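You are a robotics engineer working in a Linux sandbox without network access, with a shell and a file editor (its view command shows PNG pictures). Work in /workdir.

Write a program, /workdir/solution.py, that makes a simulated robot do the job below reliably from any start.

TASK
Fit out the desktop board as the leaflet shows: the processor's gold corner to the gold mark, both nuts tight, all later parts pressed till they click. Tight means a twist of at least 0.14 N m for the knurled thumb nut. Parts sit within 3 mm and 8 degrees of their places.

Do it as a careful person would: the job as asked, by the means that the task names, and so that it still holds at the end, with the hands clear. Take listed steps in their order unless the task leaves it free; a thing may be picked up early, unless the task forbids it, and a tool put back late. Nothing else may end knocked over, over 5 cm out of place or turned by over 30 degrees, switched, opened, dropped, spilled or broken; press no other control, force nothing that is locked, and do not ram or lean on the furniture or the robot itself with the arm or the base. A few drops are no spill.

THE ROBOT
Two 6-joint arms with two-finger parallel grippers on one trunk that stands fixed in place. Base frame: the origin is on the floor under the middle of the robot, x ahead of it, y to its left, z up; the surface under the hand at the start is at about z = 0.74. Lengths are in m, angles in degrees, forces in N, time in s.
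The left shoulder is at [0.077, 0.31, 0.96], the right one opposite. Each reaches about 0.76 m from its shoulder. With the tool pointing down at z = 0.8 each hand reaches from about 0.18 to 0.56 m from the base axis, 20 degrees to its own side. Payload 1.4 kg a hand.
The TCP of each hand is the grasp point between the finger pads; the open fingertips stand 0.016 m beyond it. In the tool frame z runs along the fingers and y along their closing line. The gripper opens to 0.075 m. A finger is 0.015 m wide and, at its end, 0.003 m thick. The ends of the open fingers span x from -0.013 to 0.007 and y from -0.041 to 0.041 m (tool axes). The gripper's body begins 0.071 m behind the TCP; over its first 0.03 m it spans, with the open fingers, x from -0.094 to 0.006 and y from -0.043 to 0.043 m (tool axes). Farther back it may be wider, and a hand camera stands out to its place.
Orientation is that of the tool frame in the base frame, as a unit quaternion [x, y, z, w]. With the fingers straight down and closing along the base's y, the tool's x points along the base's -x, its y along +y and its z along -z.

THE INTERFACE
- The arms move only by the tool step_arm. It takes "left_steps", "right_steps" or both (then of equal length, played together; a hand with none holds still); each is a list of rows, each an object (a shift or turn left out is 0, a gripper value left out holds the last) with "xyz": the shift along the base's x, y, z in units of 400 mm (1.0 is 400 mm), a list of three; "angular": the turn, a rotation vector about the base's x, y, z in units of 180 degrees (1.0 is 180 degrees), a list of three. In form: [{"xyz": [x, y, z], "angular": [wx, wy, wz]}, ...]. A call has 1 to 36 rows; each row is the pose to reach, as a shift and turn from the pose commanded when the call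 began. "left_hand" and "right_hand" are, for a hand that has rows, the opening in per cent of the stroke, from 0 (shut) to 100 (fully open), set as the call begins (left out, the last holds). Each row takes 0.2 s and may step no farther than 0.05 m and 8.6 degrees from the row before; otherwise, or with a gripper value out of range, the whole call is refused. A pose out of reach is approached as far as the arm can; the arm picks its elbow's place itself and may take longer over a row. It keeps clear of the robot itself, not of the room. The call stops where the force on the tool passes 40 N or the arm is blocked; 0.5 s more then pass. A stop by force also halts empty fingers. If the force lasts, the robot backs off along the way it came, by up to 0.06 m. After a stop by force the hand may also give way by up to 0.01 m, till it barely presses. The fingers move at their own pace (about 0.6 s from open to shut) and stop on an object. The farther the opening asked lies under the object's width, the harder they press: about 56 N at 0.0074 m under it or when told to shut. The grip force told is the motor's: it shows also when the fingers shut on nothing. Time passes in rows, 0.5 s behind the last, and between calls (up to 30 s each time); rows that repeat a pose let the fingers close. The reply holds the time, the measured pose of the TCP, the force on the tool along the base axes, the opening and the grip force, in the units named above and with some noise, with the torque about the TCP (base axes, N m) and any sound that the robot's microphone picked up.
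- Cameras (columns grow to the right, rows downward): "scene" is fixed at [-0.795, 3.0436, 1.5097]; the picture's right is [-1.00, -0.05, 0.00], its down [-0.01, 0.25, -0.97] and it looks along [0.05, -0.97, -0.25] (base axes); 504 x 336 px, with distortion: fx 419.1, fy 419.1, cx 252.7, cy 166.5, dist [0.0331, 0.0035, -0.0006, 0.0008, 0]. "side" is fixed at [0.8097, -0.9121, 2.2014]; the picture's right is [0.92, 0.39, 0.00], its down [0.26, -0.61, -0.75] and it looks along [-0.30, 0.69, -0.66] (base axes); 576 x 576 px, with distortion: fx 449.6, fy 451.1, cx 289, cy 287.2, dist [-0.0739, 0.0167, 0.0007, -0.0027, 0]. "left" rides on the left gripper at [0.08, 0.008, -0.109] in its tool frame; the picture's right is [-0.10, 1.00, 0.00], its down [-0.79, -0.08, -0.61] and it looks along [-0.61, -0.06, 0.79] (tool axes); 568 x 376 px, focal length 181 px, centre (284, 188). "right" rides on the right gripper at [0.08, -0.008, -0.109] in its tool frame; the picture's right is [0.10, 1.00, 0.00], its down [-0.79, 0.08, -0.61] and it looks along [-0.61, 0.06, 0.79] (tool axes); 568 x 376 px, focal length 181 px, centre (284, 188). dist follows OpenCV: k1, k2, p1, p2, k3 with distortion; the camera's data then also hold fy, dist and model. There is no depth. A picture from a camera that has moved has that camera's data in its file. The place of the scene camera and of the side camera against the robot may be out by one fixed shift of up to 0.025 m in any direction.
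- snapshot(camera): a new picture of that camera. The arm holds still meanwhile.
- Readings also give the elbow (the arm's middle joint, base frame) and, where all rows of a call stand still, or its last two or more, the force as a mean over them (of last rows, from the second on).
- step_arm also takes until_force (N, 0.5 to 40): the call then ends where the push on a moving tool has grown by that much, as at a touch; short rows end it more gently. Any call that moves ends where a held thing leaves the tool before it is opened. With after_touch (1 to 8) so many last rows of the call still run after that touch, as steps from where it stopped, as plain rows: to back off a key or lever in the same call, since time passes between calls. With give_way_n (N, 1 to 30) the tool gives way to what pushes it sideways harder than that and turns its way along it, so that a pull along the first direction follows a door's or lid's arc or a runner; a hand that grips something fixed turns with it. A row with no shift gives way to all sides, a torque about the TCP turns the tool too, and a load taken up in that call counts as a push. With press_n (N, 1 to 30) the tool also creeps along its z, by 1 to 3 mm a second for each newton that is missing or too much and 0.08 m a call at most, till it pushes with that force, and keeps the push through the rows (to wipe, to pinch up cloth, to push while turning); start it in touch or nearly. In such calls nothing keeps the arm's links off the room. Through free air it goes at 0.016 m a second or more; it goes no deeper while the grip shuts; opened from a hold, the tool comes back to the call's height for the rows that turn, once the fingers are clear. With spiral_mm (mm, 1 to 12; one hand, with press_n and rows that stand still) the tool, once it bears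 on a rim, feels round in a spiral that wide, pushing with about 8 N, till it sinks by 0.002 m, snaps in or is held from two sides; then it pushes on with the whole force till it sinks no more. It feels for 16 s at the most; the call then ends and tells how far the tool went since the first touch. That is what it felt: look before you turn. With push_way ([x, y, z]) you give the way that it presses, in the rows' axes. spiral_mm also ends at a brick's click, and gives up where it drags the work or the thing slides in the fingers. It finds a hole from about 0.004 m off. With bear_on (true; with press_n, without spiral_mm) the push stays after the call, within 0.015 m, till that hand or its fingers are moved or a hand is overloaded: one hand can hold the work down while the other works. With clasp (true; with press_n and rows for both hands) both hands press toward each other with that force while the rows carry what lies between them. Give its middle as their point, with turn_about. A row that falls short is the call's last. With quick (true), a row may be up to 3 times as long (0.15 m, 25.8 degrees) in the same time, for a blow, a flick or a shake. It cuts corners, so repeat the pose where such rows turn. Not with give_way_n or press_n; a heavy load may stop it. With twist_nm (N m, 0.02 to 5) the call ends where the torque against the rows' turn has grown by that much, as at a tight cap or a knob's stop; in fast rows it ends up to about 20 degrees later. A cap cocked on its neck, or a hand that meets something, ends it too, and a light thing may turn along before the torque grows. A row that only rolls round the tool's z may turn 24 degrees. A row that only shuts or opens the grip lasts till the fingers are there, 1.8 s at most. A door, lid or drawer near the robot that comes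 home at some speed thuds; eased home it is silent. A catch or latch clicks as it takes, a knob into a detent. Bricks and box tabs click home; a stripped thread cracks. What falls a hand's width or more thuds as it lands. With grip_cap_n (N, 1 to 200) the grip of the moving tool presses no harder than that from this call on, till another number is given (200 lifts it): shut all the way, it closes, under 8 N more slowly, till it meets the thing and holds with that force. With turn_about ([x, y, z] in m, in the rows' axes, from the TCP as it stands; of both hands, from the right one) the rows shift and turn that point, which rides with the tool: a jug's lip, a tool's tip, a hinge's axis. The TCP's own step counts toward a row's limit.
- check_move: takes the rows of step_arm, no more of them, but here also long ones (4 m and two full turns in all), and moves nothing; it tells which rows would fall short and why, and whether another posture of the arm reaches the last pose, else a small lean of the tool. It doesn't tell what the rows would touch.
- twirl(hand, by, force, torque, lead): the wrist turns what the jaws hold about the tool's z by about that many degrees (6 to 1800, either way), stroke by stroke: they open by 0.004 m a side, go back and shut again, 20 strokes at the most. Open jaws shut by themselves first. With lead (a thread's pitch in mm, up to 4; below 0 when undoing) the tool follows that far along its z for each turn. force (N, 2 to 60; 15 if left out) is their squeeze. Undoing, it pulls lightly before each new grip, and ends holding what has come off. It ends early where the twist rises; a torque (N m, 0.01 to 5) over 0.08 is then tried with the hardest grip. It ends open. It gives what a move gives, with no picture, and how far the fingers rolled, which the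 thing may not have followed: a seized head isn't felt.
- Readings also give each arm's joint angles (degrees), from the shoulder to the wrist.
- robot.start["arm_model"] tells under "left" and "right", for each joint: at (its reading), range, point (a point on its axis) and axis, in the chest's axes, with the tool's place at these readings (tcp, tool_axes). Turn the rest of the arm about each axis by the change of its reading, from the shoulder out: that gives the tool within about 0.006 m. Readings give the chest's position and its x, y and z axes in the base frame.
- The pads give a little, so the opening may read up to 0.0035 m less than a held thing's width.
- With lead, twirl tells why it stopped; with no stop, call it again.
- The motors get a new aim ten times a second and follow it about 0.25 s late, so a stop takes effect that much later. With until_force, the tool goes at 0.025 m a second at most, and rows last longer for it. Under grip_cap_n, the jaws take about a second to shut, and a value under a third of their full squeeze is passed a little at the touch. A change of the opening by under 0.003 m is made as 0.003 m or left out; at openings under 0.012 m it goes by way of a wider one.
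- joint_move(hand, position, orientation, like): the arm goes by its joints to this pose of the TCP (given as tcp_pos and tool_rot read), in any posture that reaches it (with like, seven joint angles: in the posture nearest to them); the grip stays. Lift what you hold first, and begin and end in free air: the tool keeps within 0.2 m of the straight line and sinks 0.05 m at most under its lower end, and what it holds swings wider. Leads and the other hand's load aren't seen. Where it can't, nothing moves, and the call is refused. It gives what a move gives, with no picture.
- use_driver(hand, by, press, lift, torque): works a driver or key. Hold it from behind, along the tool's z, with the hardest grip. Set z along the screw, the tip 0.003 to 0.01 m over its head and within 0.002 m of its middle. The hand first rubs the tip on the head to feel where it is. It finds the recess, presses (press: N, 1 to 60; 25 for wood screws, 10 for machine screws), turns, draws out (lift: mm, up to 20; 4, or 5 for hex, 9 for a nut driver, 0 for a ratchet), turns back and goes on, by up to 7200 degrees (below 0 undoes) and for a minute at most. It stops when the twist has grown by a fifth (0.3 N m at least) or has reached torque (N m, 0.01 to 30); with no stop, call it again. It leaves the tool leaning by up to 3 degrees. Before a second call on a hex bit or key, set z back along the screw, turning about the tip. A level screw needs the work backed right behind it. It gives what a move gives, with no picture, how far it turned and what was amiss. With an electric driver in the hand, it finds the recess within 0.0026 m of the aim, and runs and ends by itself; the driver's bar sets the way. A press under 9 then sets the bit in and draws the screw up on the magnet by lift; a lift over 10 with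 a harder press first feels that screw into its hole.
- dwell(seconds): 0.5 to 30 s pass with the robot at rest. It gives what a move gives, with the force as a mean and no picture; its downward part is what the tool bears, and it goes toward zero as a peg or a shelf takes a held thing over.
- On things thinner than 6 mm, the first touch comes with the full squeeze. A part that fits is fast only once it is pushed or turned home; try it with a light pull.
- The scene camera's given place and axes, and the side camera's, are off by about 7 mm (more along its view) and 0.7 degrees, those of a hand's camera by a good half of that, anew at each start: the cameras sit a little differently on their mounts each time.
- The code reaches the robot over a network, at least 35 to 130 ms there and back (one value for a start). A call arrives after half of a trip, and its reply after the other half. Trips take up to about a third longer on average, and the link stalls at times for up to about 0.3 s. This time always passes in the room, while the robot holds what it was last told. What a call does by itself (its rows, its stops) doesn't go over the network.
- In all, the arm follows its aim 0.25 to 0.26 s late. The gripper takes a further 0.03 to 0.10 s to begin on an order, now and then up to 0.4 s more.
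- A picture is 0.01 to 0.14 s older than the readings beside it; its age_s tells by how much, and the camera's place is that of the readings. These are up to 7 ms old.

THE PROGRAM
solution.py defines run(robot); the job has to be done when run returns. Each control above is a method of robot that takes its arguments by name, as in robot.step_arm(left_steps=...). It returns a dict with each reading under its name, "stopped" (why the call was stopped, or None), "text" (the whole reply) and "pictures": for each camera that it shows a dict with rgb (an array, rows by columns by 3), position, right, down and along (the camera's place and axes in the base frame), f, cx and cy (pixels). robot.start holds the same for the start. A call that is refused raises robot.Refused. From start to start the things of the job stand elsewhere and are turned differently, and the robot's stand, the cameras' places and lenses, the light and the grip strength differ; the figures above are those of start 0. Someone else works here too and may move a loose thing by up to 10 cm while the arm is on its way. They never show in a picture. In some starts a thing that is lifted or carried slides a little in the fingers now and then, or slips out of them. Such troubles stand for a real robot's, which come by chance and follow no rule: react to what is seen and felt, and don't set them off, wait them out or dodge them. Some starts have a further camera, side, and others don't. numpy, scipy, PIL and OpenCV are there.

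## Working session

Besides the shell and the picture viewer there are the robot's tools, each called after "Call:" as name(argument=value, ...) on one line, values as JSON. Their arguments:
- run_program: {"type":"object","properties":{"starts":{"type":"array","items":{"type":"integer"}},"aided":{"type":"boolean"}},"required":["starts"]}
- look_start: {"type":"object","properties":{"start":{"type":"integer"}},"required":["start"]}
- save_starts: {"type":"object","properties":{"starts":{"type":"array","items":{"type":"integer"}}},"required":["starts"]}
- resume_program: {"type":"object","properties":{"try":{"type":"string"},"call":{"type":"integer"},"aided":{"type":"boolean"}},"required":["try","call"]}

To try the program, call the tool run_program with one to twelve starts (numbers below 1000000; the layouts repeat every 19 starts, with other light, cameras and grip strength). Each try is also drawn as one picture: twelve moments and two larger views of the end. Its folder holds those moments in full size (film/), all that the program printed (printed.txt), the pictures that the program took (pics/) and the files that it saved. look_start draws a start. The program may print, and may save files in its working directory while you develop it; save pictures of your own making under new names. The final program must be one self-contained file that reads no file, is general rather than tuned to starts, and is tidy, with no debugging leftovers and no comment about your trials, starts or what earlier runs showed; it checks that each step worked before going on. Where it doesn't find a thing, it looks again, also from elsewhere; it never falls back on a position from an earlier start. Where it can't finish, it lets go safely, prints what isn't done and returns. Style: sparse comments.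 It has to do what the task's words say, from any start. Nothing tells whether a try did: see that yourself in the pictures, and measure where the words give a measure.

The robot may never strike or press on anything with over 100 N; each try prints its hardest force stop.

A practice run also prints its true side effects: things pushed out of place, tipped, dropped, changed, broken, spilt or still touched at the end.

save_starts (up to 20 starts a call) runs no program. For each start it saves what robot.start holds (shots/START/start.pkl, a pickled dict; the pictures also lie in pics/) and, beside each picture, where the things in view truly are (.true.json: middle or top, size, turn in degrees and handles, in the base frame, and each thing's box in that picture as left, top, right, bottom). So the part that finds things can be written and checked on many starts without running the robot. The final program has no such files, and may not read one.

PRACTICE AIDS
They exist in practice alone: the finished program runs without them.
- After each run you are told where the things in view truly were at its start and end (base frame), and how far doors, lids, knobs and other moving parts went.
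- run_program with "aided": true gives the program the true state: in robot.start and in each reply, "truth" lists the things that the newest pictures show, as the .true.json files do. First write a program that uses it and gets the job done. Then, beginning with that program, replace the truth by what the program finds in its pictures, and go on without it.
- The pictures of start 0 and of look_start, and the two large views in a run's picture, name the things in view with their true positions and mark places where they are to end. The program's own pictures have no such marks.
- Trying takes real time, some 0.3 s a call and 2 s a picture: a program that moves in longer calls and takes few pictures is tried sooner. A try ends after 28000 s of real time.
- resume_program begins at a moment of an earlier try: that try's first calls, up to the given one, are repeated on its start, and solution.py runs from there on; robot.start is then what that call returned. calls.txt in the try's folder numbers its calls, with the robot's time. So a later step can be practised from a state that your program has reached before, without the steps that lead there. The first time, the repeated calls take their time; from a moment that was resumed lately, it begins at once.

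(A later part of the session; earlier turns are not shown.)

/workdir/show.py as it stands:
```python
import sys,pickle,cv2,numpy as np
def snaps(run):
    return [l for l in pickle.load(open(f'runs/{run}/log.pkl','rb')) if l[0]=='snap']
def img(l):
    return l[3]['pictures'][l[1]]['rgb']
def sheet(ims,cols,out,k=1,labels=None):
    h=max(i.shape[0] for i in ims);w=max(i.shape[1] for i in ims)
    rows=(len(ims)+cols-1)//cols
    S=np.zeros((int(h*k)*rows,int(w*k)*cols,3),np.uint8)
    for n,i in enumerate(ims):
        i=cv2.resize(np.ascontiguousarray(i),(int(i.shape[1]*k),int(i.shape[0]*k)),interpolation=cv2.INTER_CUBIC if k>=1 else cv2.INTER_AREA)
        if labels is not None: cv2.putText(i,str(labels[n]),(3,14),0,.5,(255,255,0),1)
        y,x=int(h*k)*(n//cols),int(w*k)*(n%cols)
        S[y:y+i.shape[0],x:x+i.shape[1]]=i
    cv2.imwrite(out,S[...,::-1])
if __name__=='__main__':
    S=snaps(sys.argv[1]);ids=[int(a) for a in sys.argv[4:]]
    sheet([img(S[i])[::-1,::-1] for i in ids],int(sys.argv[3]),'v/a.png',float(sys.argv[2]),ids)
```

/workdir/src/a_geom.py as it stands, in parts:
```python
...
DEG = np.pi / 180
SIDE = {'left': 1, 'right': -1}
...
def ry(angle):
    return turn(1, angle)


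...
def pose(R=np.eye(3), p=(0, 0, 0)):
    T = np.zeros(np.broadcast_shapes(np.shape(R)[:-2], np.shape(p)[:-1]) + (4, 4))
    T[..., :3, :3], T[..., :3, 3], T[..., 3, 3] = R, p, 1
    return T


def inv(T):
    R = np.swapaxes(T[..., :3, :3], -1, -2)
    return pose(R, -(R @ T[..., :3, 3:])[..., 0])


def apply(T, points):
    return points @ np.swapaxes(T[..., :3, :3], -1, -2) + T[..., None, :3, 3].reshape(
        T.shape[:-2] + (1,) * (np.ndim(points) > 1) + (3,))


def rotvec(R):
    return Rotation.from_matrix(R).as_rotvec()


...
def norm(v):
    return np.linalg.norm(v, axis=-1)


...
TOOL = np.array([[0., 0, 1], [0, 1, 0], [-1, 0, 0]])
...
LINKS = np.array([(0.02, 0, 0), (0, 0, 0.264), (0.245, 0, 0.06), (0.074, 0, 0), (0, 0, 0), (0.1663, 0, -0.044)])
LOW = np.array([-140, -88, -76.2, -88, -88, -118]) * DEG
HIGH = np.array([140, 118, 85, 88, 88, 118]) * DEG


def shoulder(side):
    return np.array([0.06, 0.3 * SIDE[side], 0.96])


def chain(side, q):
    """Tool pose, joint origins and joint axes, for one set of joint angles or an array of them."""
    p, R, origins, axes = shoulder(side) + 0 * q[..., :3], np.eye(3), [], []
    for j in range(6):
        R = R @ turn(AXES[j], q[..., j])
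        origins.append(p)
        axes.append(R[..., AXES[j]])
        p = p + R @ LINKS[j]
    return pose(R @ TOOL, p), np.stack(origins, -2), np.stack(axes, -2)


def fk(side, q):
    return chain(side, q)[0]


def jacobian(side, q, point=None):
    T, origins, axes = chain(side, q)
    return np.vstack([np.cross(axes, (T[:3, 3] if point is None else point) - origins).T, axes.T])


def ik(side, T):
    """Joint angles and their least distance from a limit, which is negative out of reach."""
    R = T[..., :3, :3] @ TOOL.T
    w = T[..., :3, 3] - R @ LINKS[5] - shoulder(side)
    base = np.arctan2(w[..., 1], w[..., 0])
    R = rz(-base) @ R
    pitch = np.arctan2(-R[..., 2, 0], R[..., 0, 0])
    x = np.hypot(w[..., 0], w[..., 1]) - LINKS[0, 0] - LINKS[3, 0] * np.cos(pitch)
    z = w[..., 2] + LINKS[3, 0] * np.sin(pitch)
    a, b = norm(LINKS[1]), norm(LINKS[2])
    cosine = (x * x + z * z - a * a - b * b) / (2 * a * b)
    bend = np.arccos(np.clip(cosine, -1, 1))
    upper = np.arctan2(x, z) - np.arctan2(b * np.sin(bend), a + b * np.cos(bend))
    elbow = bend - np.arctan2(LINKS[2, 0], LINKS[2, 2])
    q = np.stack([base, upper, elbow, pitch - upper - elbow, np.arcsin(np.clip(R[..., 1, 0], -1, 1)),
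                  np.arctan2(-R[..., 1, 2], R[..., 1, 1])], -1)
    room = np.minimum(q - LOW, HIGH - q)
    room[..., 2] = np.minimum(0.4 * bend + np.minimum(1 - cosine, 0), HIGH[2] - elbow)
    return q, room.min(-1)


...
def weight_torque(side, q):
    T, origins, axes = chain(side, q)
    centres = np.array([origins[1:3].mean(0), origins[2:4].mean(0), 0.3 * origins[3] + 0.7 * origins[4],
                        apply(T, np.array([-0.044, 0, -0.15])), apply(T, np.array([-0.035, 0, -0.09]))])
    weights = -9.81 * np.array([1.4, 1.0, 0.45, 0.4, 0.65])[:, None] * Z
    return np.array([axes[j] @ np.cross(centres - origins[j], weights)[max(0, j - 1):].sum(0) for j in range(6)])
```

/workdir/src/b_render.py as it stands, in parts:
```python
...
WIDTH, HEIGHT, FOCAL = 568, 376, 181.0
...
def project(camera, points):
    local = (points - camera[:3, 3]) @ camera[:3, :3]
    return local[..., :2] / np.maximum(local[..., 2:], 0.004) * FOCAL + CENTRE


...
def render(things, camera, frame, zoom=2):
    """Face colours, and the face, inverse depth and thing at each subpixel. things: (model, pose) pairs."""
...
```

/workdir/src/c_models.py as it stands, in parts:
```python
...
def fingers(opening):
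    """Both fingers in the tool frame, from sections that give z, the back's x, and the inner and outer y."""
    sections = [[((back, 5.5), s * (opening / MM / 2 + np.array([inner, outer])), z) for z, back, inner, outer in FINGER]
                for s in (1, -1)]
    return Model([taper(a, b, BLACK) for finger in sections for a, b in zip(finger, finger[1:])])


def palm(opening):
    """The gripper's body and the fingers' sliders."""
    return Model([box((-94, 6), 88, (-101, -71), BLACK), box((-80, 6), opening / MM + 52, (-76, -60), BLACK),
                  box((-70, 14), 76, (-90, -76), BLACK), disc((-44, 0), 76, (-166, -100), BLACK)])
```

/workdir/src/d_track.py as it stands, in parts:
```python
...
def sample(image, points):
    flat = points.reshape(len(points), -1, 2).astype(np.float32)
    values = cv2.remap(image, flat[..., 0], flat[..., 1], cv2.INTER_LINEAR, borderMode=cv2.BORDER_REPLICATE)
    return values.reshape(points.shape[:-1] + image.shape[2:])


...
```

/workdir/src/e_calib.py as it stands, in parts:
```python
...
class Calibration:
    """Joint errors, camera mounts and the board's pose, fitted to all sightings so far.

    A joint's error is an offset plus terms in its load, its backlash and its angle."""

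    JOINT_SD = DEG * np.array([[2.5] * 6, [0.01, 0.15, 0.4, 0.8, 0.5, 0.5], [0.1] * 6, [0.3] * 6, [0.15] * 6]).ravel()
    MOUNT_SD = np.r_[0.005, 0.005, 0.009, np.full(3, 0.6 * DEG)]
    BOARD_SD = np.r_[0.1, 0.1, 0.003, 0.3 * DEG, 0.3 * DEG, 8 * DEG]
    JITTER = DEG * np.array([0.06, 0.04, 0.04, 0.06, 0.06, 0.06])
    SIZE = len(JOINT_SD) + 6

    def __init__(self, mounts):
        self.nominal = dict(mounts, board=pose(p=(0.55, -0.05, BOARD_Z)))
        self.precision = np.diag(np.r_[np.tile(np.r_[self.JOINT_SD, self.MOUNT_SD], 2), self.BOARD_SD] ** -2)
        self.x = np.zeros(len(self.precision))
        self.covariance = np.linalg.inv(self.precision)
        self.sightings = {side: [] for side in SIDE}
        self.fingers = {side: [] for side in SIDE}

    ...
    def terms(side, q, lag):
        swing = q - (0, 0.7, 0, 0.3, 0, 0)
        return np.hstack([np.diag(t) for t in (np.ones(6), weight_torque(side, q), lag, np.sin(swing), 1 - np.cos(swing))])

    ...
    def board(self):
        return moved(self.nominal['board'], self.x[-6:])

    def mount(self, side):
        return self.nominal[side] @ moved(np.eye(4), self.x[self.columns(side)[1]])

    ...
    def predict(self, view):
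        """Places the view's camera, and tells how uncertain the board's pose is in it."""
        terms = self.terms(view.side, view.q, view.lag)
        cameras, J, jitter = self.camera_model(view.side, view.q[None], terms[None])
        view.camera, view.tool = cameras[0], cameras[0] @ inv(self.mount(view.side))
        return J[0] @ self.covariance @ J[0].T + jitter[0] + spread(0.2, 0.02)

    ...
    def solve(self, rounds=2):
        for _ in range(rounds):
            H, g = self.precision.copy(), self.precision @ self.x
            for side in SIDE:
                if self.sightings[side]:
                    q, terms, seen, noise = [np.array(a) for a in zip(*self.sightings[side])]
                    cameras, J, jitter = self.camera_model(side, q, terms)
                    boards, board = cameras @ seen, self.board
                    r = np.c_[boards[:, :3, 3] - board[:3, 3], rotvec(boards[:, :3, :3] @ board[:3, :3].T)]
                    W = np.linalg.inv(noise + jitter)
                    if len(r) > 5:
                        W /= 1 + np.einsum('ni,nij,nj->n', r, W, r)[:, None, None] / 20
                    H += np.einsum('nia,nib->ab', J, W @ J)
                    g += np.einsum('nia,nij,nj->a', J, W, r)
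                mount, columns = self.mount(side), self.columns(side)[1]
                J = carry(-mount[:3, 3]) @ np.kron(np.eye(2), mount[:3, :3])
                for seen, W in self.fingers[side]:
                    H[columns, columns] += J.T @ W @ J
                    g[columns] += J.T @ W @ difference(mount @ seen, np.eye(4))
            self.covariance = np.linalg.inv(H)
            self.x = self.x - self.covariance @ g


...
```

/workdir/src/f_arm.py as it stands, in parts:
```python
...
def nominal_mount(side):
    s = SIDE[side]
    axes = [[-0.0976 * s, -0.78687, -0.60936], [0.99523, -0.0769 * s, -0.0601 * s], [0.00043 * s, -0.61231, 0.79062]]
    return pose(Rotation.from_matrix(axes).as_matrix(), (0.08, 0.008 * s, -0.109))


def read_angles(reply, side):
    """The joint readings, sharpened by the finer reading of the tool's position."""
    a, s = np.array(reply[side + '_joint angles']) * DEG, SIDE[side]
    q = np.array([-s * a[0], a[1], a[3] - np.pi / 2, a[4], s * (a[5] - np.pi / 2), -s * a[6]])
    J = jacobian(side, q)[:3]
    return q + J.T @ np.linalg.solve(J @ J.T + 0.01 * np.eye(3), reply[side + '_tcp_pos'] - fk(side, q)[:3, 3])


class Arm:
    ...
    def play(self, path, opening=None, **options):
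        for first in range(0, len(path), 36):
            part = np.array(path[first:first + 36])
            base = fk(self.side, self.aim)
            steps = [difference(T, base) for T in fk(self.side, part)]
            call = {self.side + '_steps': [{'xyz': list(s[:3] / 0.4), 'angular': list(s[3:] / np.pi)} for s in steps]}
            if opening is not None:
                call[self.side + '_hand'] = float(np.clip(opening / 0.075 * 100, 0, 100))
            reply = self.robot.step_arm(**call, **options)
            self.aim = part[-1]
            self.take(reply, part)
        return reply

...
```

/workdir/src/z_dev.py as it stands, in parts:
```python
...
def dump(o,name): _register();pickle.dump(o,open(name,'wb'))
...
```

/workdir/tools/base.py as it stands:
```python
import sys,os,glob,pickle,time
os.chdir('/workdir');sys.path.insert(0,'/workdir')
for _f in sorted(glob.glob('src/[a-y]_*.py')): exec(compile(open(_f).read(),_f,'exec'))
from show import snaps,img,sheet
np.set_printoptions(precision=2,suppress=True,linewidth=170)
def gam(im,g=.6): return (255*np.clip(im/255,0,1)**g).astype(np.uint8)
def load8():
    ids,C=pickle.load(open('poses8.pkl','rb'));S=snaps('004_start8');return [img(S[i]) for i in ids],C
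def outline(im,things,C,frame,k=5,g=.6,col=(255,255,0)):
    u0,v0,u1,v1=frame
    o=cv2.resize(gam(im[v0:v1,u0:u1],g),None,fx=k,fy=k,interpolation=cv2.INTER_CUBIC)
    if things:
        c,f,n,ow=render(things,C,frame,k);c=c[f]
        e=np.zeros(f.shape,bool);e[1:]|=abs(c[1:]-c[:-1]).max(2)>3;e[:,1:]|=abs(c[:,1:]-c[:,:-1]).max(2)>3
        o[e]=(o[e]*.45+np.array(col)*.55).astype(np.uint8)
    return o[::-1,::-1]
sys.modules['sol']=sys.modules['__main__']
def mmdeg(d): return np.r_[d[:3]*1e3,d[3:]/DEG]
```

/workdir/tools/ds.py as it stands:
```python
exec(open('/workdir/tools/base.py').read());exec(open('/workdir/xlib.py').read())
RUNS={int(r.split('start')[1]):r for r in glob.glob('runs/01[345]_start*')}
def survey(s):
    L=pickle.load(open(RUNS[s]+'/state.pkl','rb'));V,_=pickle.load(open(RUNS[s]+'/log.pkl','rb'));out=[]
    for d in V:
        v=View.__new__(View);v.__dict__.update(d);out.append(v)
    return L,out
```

```bash
cd /workdir; python3 - <<'E'
import re
p='src/a_geom.py';s=open(p).read()
s=s.replace("""HIGH = np.array([140, 118, 85, 88, 88, 118]) * DEG
""","""HIGH = np.array([140, 118, 85, 88, 88, 118]) * DEG
RAKE = ry(-1.0 * DEG)
""")
s=s.replace("shoulder(side) + 0 * q[..., :3], np.eye(3), [], []","shoulder(side) + 0 * q[..., :3], RAKE, [], []")
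s=s.replace("""    R = T[..., :3, :3] @ TOOL.T
    w = T[..., :3, 3] - R @ LINKS[5] - shoulder(side)
""","""    R = RAKE.T @ T[..., :3, :3] @ TOOL.T
    w = (T[..., :3, 3] - shoulder(side)) @ RAKE - R @ LINKS[5]
""")
s=s.replace('''def jacobian(side''','''def told_pose(side, q):
    """The tool's pose as the robot reckons it, which leaves out the rake of the arm's base."""
    T = fk(side, q)
    return pose(RAKE.T @ T[..., :3, :3], shoulder(side) + (T[..., :3, 3] - shoulder(side)) @ RAKE)


def jacobian(side''')
open(p,'w').write(s)
p='src/f_arm.py';s=open(p).read()
s=s.replace("reply[side + '_tcp_pos'] - fk(side, q)[:3, 3]","reply[side + '_tcp_pos'] - told_pose(side, q)[:3, 3]")
s=s.replace("base = fk(self.side, self.aim)","base = told_pose(self.side, self.aim)").replace("for T in fk(self.side, part)]","for T in told_pose(self.side, part)]")
open(p,'w').write(s)
p='src/e_calib.py';s=open(p).read()
a=s.index("    JOINT_SD =");b=s.index("    SIZE =")
s=s[:a]+"""    JOINT_MEAN = DEG * np.ravel([[-0.12, 0.8, -0.5, -0.23, 0, -0.38], [0, 0.02, 0.18, 0.23, -0.08, 0],
                                 [-0.07, -0.06, -0.01, 0.04, -0.06, 0.02], [0.52, -0.02, 0.1, 0.26, -0.75, -0.11],
                                 [-1.08, -0.72, 0.22, -0.29, 0.36, 0], [1.84, 1.33, 0.26, 0.09, 0.87, -0.07]])
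    JOINT_SD = DEG * np.ravel([[1.5, 0.4, 0.6, 2.2, 1.6, 2.2], [0.01, 0.02, 0.03, 0.12, 0.3, 1], [0.05] * 6,
                               [0.15] * 6, [0.25] * 6, [0.3] * 6])
    MOUNT_SD = np.r_[0.003, 0.003, 0.007, np.full(3, 0.3 * DEG)]
    BOARD_SD = np.r_[0.1, 0.1, 0.003, 0.05 * DEG, 0.05 * DEG, 8 * DEG]
    JITTER = DEG * np.array([0.1, 0.03, 0.04, 0.1, 0.1, 0.07])
"""+s[b:]
s=s.replace("""        self.x = np.zeros(len(self.precision))
""","""        self.x = self.prior = np.r_[np.tile(np.r_[self.JOINT_MEAN, np.zeros(6)], 2), np.zeros(6)]
""")
s=s.replace("""        return np.hstack([np.diag(t) for t in (np.ones(6), weight_torque(side, q), lag, np.sin(swing), 1 - np.cos(swing))])""",
"""        waves = np.sin(swing), 1 - np.cos(swing), np.sin(2 * swing) - 2 * np.sin(swing)
        return np.hstack([np.diag(t) for t in (np.ones(6), weight_torque(side, q), lag, *waves)])""")
s=s.replace("self.precision @ self.x\n","self.precision @ (self.x - self.prior)\n")
open(p,'w').write(s)
E
cat > tools/redo.py <<'E'
# re-calibrate the survey dataset with the present sources -> data/sN.pkl = (cal, views)
exec(open('/workdir/tools/ds.py').read())
os.makedirs('data',exist_ok=True)
for s in range(19):
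    L,V=survey(s);old=L.cal;cal=Calibration({k:nominal_mount(k) for k in SIDE});cal.fingers=old.fingers;rel={}
    for side in SIDE:
        for q,t,seen,noise in old.sightings[side]:
            cal.sightings[side].append((q,cal.terms(side,q,np.diag(t[:,12:18])),seen,noise));rel[tuple(q)]=seen
    cal.solve(6)
    for v in V:
        cal.predict(v)
        if tuple(v.q) in rel: v.camera=cal.board@inv(rel[tuple(v.q)]);v.tool=v.camera@inv(cal.mount(v.side))
    pickle.dump((cal,V),open('data/s%d.pkl'%s,'wb'));print(s,cal.board[:3,3]*1e3,rotvec(cal.board[:3,:3])/DEG)
E
python3 tools/redo.py
cat >> tools/base.py <<'E'
def data(s):
    cal,V=pickle.load(open('data/s%d.pkl'%s,'rb'))
    for v in V:
        v.blocked=cv2.dilate((render([(palm(v.opening),v.tool),(fingers(v.opening),v.tool)],v.camera,(0,0,WIDTH,HEIGHT),1)[3]>=0).astype(np.uint8),np.ones((7,7)))
    return cal,V
def mosaic(cal,V,x,y,z,pitch=.001,power=6):
    g=np.stack(np.meshgrid(np.arange(x[1],x[0],-pitch),np.arange(y[1],y[0],-pitch),indexing='ij'),-1);p=apply(cal.board,np.c_[g.reshape(-1,2),np.full(g[...,0].size,z)]).reshape(g.shape[:2]+(3,));tot=0;wt=1e-9
    for v in V:
        px=project(v.camera,p);d=p-v.camera[:3,3];ok=(d@v.camera[:3,2]>.01)&(px>0).all(-1)&(px<(567,375)).all(-1)&(sample(v.blocked,px)==0)
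        w=(ok*(-d[...,2]/norm(d)**2/5)**power)[...,None];tot=tot+w*sample(v.pixels/v.gain,px);wt=wt+w
    return np.clip(tot/wt,0,255).astype(np.uint8)
E
cat > t43.py <<'E'
exec(open('tools/base.py').read())
out=[]
for s in range(19):
    cal,V=data(s);m=mosaic(cal,V,(-.25,.21),(.13,.47),-.009,.001);cv2.putText(m,str(s),(4,18),0,.7,(255,255,0),2);out.append(m)
out.append(out[0]*0)
cv2.imwrite('v/a.png',np.vstack([np.hstack(out[i:i+5]) for i in range(0,20,5)])[...,::-1])
E
python3 t43.py
```

```text
0 [548.47  34.72 755.61] [0.05 0.03 1.19]
1 [573.05 -73.33 754.29] [-0.01  0.01  0.58]
2 [500.49 -35.09 755.09] [-0.   -0.04 -1.39]
3 [521.64 -57.64 754.67] [-0.03 -0.01  2.09]
4 [514.12 -12.75 753.02] [0.   0.05 1.51]
5 [565.07 -61.41 753.04] [-0.04  0.03  1.49]
6 [517.4  -76.12 752.42] [0.01 0.01 0.06]
7 [ 505.16 -126.86  751.96] [ 0.01 -0.06 -0.08]
8 [514.36 -39.05 752.31] [-0.02 -0.06 -1.57]
9 [512.42 -91.39 754.2 ] [-0.01 -0.04 -1.74]
10 [513.44 -72.29 753.88] [ 0.04 -0.02  0.29]
11 [614.29 -18.42 753.66] [ 0.02 -0.    0.38]
12 [515.5  -25.78 754.9 ] [-0.01 -0.01 -0.1 ]
13 [554.04 -93.98 756.17] [-0.01  0.05 -2.29]
14 [501.28 -91.14 753.68] [ 0.06  0.   -2.  ]
15 [561.28 -70.45 755.02] [0.02 0.04 0.67]
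16 [559.31  18.52 753.54] [ 0.02  0.03 -0.56]
17 [ 551.3  -123.91  755.93] [-0.01 -0.02 -0.18]
18 [572.13 -93.22 755.05] [-0.02 -0.01 -1.7 ]
```

View /workdir/v/a.png

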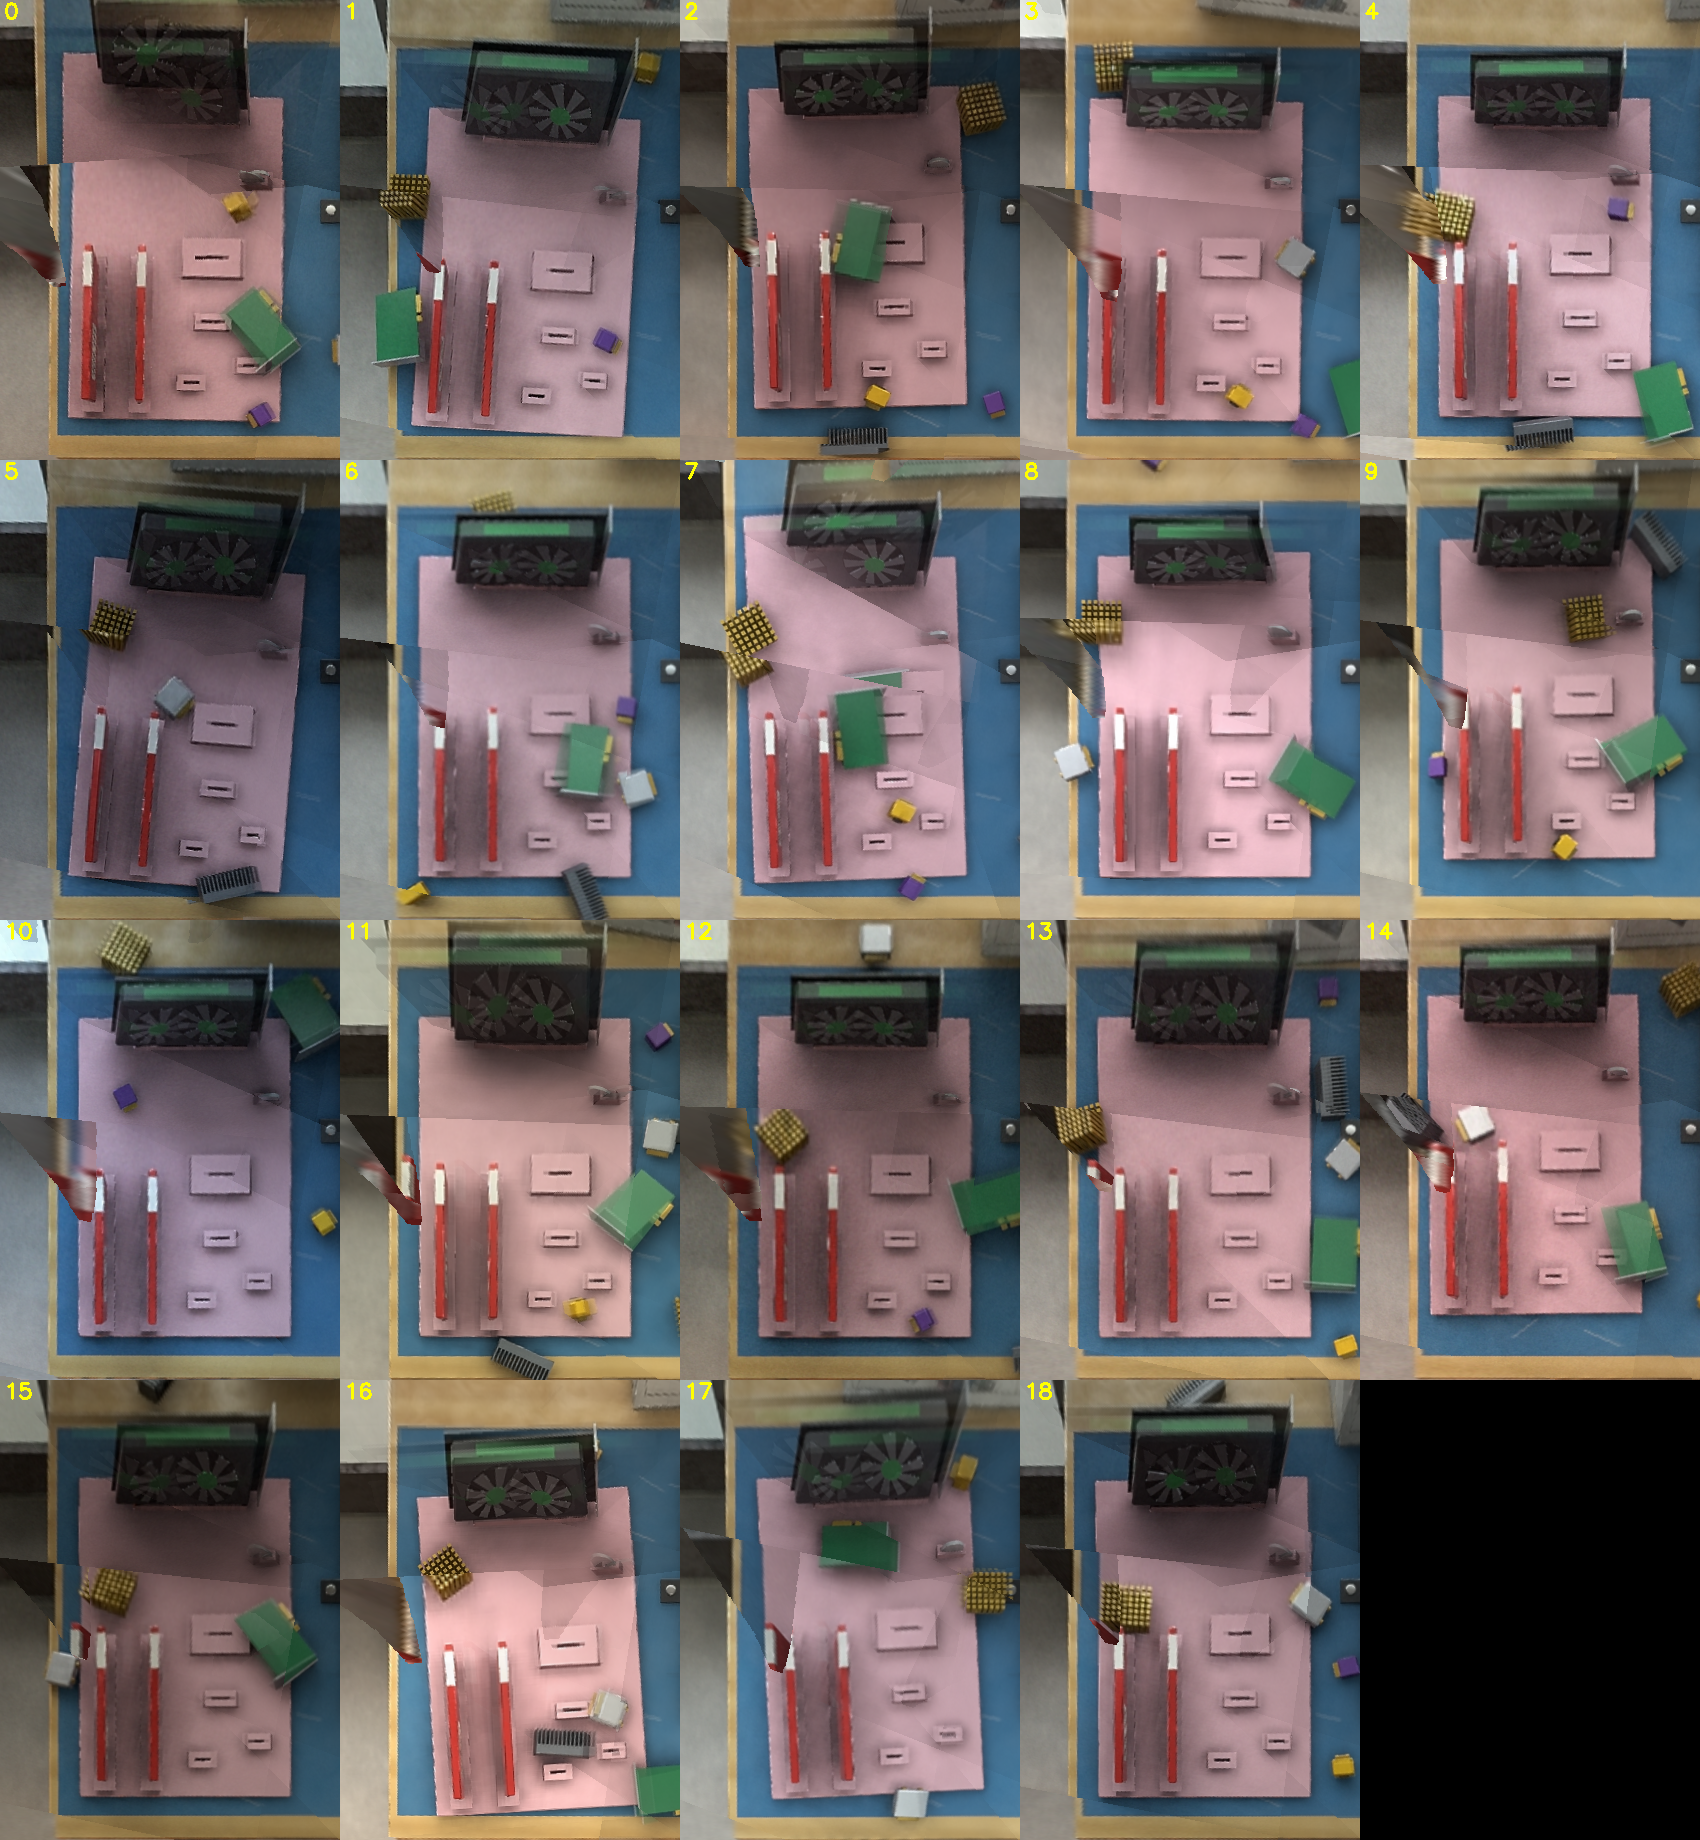

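```bash
cd /workdir; python3 - <<'E'
import json,glob,pickle,numpy as np,collections
# sizes & rests in truth
d=collections.defaultdict(list)
for s in range(19):
    th={}
    for f in glob.glob(f'shots/{s}/pics/*.true.json'):
        for t in json.load(open(f))['things']: th[(t['name'],tuple(t['centre']))]=t
    for t in th.values(): d[t['name']].append((s,t))
for n,l in d.items():
    print(n,len(l),l[0][1]['size'],'tilts',sorted(t['tilt'] for s,t in l),'foot',sorted(set(t['foot_top_z'][0] for s,t in l)))
E
cat tools/efit.py; cat t17.py | head -30
```

```text
desktop processor 19 [0.04, 0.04, 0.007] tilts [0, 0, 0, 0, 0, 0, 0, 0, 0, 0, 0, 0, 0, 0, 0, 0, 0, 0, 0] foot [0.753]
socket frame 19 [0.058, 0.074, 0.008] tilts [0, 0, 0, 0, 0, 0, 0, 0, 0, 0, 0, 0, 0, 0, 0, 0, 0, 0, 0] foot [0.753]
finned cooler 19 [0.132, 0.062, 0.034] tilts [0, 0, 0, 0, 0, 0, 0, 0, 0, 0, 0, 0, 0, 0, 0, 0, 0, 0, 0] foot [0.74]
knurled thumb nut 38 [0.02, 0.02, 0.024] tilts [0, 0, 0, 0, 0, 0, 0, 0, 0, 0, 0, 0, 0, 0, 0, 0, 0, 0, 0, 0, 0, 0, 0, 0, 0, 0, 0, 0, 0, 0, 0, 0, 0, 0, 0, 0, 0, 0] foot [0.74]
cooler fan 19 [0.058, 0.058, 0.015] tilts [0, 0, 0, 0, 0, 0, 0, 0, 0, 0, 0, 0, 0, 0, 0, 0, 0, 0, 0] foot [0.74]
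red memory stick 38 [0.007, 0.133, 0.034] tilts [0, 0, 0, 0, 0, 0, 0, 0, 0, 0, 0, 0, 0, 0, 0, 0, 0, 0, 0, 0, 0, 0, 0, 0, 0, 0, 0, 0, 0, 0, 0, 0, 0, 0, 0, 0, 0, 0] foot [0.746]
stick drive 19 [0.08, 0.022, 0.004] tilts [0, 0, 0, 0, 0, 0, 0, 0, 0, 0, 0, 0, 0, 0, 0, 0, 0, 0, 0] foot [0.753]
drive heat sink 19 [0.08, 0.022, 0.011] tilts [0, 0, 0, 0, 0, 0, 0, 0, 0, 0, 0, 0, 0, 0, 0, 0, 0, 0, 0] foot [0.753]
long heat sink 38 [0.056, 0.014, 0.024] tilts [79, 81, 87, 90, 90, 90, 90, 90, 90, 90, 90, 90, 90, 90, 90, 90, 90, 90, 90, 90, 90, 90, 90, 90, 90, 90, 90, 90, 90, 90, 90, 90, 90, 90, 90, 90, 97, 103] foot [0.737, 0.74, 0.745]
square heat sink 18 [0.036, 0.036, 0.015] tilts [0, 0, 0, 0, 0, 0, 0, 0, 0, 0, 0, 0, 0, 2, 7, 7, 9, 10] foot [0.74, 0.744, 0.745]
twin fan video card 19 [0.147, 0.017, 0.07] tilts [0, 0, 0, 0, 0, 0, 0, 0, 0, 0, 0, 0, 0, 0, 0, 0, 0, 0, 0] foot [0.746]
fast network card 19 [0.069, 0.016, 0.054] tilts [78, 81, 85, 90, 90, 90, 90, 90, 90, 90, 90, 90, 90, 90, 90, 90, 90, 91, 102] foot [0.729, 0.732, 0.733, 0.735, 0.736, 0.738, 0.74, 0.745]
wireless module 15 [0.03, 0.009, 0.032] tilts [78, 78, 79, 90, 90, 90, 90, 90, 90, 90, 90, 90, 90, 95, 102] foot [0.739, 0.74, 0.745]
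security module 1 [0.018, 0.008, 0.024] tilts [71] foot [0.738]
clock cell 4 [0.019, 0.003, 0.019] tilts [0, 0, 0, 0] foot [0.745]
# offline dimension fit through the edge matcher: build(p) -> solids; views with .camera ; Ts = model pose per view
def efit(build,p,views,Ts,free=None,rounds=4,others=lambda v:[],reach=4,prior=2,h=.05,most=1500,refit=None,verbose=True,perview=False):
    p=dict(p);free=free or list(p);x0=np.array([p[k] for k in free],float);Ts=list(Ts)
    for rnd in range(rounds):
        Js,Os,Qs,Ps=[],[],[],[];m=None
        for iv,(v,T) in enumerate(zip(views,Ts)):
            if m is None or perview:
                bl=(lambda p:build(p,v)) if perview else build
                m=Model(bl(p));ms=[Model(bl({**p,k:p[k]+h})) for k in free]
                dO=np.array([(a.offsets-m.offsets)/h for a in ms]).T;dN=np.array([(a.normals-m.normals)/h for a in ms])
            if refit is not None: T=Ts[iv]=Fit(m,T,refit,[v],others(v),rounds=(1,),most=most).T
            e=Edges(v,m,T,others(v),reach if rnd<2 else 2.5,adapt=rnd>0,most=most)
            if not e.count: continue
            D=e.points@m.normals.T-m.offsets
            _,Jp=e.linearise(T);sl=Jp[:,:3]@T[:3,:3];J=np.zeros((e.count,len(free)))
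            eye=apply(inv(T),v.camera[:3,3])
            for i in range(e.count):
                best=None;mx=np.maximum.reduceat(D[i],m.ends[:-1])
                for k in np.flatnonzero(mx<.0025):
                    ids=np.arange(m.ends[k],m.ends[k+1]);o=ids[np.argsort(abs(D[i,ids]))]
                    for a,b in itertools.combinations(o[:3],2):
                        c=np.cross(m.normals[a],m.normals[b])
                        if norm(c)<.2: continue
                        cost=abs(D[i,a])+abs(D[i,b])+max(mx[k],0)+.004*abs(c@sl[i])/norm(c)/norm(sl[i])
                        if best is None or cost<best[0]: best=(cost,a,b)
                if best is None: continue
                ab=list(best[1:]);J[i]=sl[i]@np.linalg.pinv(m.normals[ab])@(dO[ab]-(dN[:,ab]@e.points[i]).T)
            Js.append(J);Os.append(e.offsets);Qs.append(e.quality);Ps.append(Jp)
        n=len(free);J=np.vstack(Js)
        if refit is not None:
            from scipy.linalg import block_diag
            J=np.c_[J,block_diag(*Ps)];P=block_diag(np.eye(n)/prior**2,*[np.linalg.inv(refit)]*len(Ps))
        else: P=np.eye(n)/prior**2
        O,Q=np.vstack(Os),np.vstack(Qs);d=np.zeros(J.shape[1]);x=np.zeros(J.shape[1]);x[:n]=np.array([p[k] for k in free])-x0
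        for sg in np.geomspace(reach/2 if rnd<2 else 1,.5,8):
            er=O-(J@d)[:,None];L=Q*np.exp(-.5*(er/sg)**2);L/=L.sum(1,keepdims=True)+.15
            H=(J.T*L.sum(1))@J/(2*sg)**2+P;d+=np.linalg.solve(H,J.T@(L*er).sum(1)/(2*sg)**2-P@(x+d))
        for k,a in zip(free,d): p[k]+=a
    sd=np.sqrt(np.diag(np.linalg.inv(H)))
    if verbose: print(' '.join(f'{k}={p[k]:.2f}'+(f'(±{s:.1f})' if s>.15 else '') for k,s in zip(free,sd)),'| share %.2f'%(L.sum(1).mean()*1.15),flush=True)
    return p,Ts
exec(open('tools/mfit.py').read());exec(open('tools/efit.py').read())
ims,C=load8();B=pose(rz(-1.55*DEG),(0.5077,-0.0429,0.75035))
views=[]
for im,c in zip(ims,C):
    v=View('left',im,None,None,0);v.camera=c;v.blocked=(GM==0).astype(np.uint8)
    f=Fit(BOARD,B,spread(1,.3),[v])
    if f.count>150: views.append(v)
f=Fit(BOARD,B,spread(1,.3),views);B=f.T;print(len(views),B[:3,3]*1e3,rotvec(B[:3,:3])/DEG)
def build(p):
    A=lambda n:(p[n+'x'],p[n+'y'])
    s=[box((p['p0'],p['p1']),(p['p2'],p['p3']),(-1.6,0),BLUE),box((p['b0'],p['b1']),(p['b2'],p['b3']),(-14,p['bz']),BLACK),box((p['e0'],p['e1']),(p['e2'],p['e3']),(-14,p['ez']),BLACK)]
    s+=[disc((p['sx'],y),p['sd'],(-9,p['sz']),WHITE) for y in(p['sy0'],p['sy1'])]
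    s+=[disc((x,y),6,(0,p['cz']),SILVER) for x in(p['cx0'],p['cx1']) for y in(p['cy0'],p['cy1'])]
    s+=tray(A('so'),(p['soi'],p['soi']),3,3,p['soh'],WHITE,20)+tray(A('ch'),(36.6,36.6),1.9,1.5,4,BLACK,20)+tray(A('m2'),(22.6,p['m2l']),1.9,2,9,BLACK,34)+tray(A('bu'),(12.8,12.8),2,1,4.3,WHITE)
    s+=[box(p['kw'],(p['k0'],p['k1']),(0,p['kz']),WHITE,(p['m2x'],0))]
    for n in('l1','l2'): s+=tray(A(n),(14.6,56.6),1.8,1,p['lh'],BLACK,26)
    for n in('wi','ne','st','se','pc'): s+=slot(A(n),(p['w'],p[n+'l']),p['h'],WHITE,p['wall'])
    s+=slot(A('ce'),(8.1,24.3),8.5,BLACK,2)
    for k,c in enumerate((WHITE,BLACK,WHITE,BLACK)):
        y=p['dy']-k*p['dd'];s+=slot((p['dx'],y),(p['dl'],p['dw']),p['dh'],c,p['dwall'])+[box(5,p['dw'],(0,p['dH']),c,(p['dx']+a*(p['dl']/2+2.5),y)) for a in(1,-1)]
    for n in('s1','s2'): s+=[disc(A(n),9,(0,p['sh']),STEEL),disc(A(n),5,(0,p['sH']),SILVER)]
    for k in range(4): s.append(box(p['il%d'%k],p['iw'],(0,p['ih%d'%k]),SILVER,(p['ix%d'%k],p['iy'])))
    for k in range(10):
        at=(p['cax'],p['cay']-p['cad']*k);s+=[disc(at,6.1,(0,p['cah']),SILVER,sides=8),disc(at,4.2,(0,p['cah']+.05),(160,70,75),2,False,8)]
    return s+[Solid([(p['t0'],p['t1']),(p['t0'],p['t2']),(p['t3'],p['t2'])],2,(0,.05),GOLD)]
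p=dict(p0=-122,p1=122,p2=-122,p3=122,b0=-127,b1=127,b2=-127,b3=127,bz=-8,e0=-12,e1=12,e2=-150,e3=150,ez=-10.8,sx=0,sy0=-140,sy1=140,sd=9,sz=-7.3,cz=1.5,cx0=-116,cx1=116,cy0=-116,cy1=116,
sox=-48,soy=-15,soi=40.5,soh=5.7,chx=62,chy=37.5,m2x=14,m2y=-20,m2l=80.6,bux=104.4,buy=101.6,kw=22,k0=22.3,k1=27.2,kz=5.3,l1x=-109,l1y=18.5,l2x=-109,l2y=-47.6,lh=3.5,
wix=58,wiy=-14.2,wil=27.6,nex=54,ney=-70,nel=31.5,stx=62.5,sty=97.5,stl=19.5,sex=104.4,sey=65.4,sel=19.5,pcx=107.6,pcy=-50,pcl=90,w=7.3,h=6.2,wall=2,cex=18,cey=50,
dx=-41.5,dy=106,dd=10,dl=138,dw=7.6,dh=6,dwall=2.5,dH=10.5,s1x=-48,s1y=43,s2x=-48,s2y=-73,sh=13.8,sH=31.3,iw=22,iy=-110.7,cax=-93.3,cay=38.2,cad=13,cah=7,t0=-85,t1=29,t2=16,t3=-72)
for k,(x,l,h) in enumerate(((-16,24,27.4),(-46,22,15.3),(-72,18,29.4),(-96,18,25.4))): p.update({'ix%d'%k:x,'il%d'%k:l,'ih%d'%k:h})
```

```bash
cd /workdir; cat > t44.py <<'E'
exec(open('tools/base.py').read())
# crops of the network card, video card and cell from the survey views, by truth
import json
def truth(s):
    th={}
    for f in glob.glob(f'shots/{s}/pics/*.true.json'):
        for t in json.load(open(f))['things']: th[(t['name'],tuple(t['centre']))]=t
    return list(th.values())
out=[]
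for s in range(19):
    cal,V=data(s);t=[t for t in truth(s) if 'network' in t['name']][0];c=np.array(t['centre']);r=[]
    for v in V:
        px=project(v.camera,c);d=c-v.camera[:3,3]
        if 30<px[0]<538 and 30<px[1]<346 and d@v.camera[:3,2]>.05 and not v.blocked[int(px[1])-15:int(px[1])+15,int(px[0])-15:int(px[0])+15].any(): r.append((d@v.camera[:3,2]*(1-.6*d[2]/norm(d)),v,px,d@v.camera[:3,2]))
    r.sort(key=lambda a:a[0]);_,v,px,dep=r[0];h=int(.05*181/dep*1.2);im=cv2.getRectSubPix(v.pixels,(2*h,2*h),tuple(map(float,px)))[::-1,::-1]
    im=cv2.resize(gam(im,.7),(300,300),interpolation=cv2.INTER_CUBIC);cv2.putText(im,'%d t%d'%(s,t['tilt']),(4,18),0,.6,(255,255,0),2);out.append(im)
out.append(out[0]*0)
cv2.imwrite('v/a.png',np.vstack([np.hstack(out[i:i+5]) for i in range(0,20,5)])[...,::-1])
E
python3 t44.py; sed -n '/^import json/,/return list/p' t44.py >> tools/base.py
```

```text
(no output)
```

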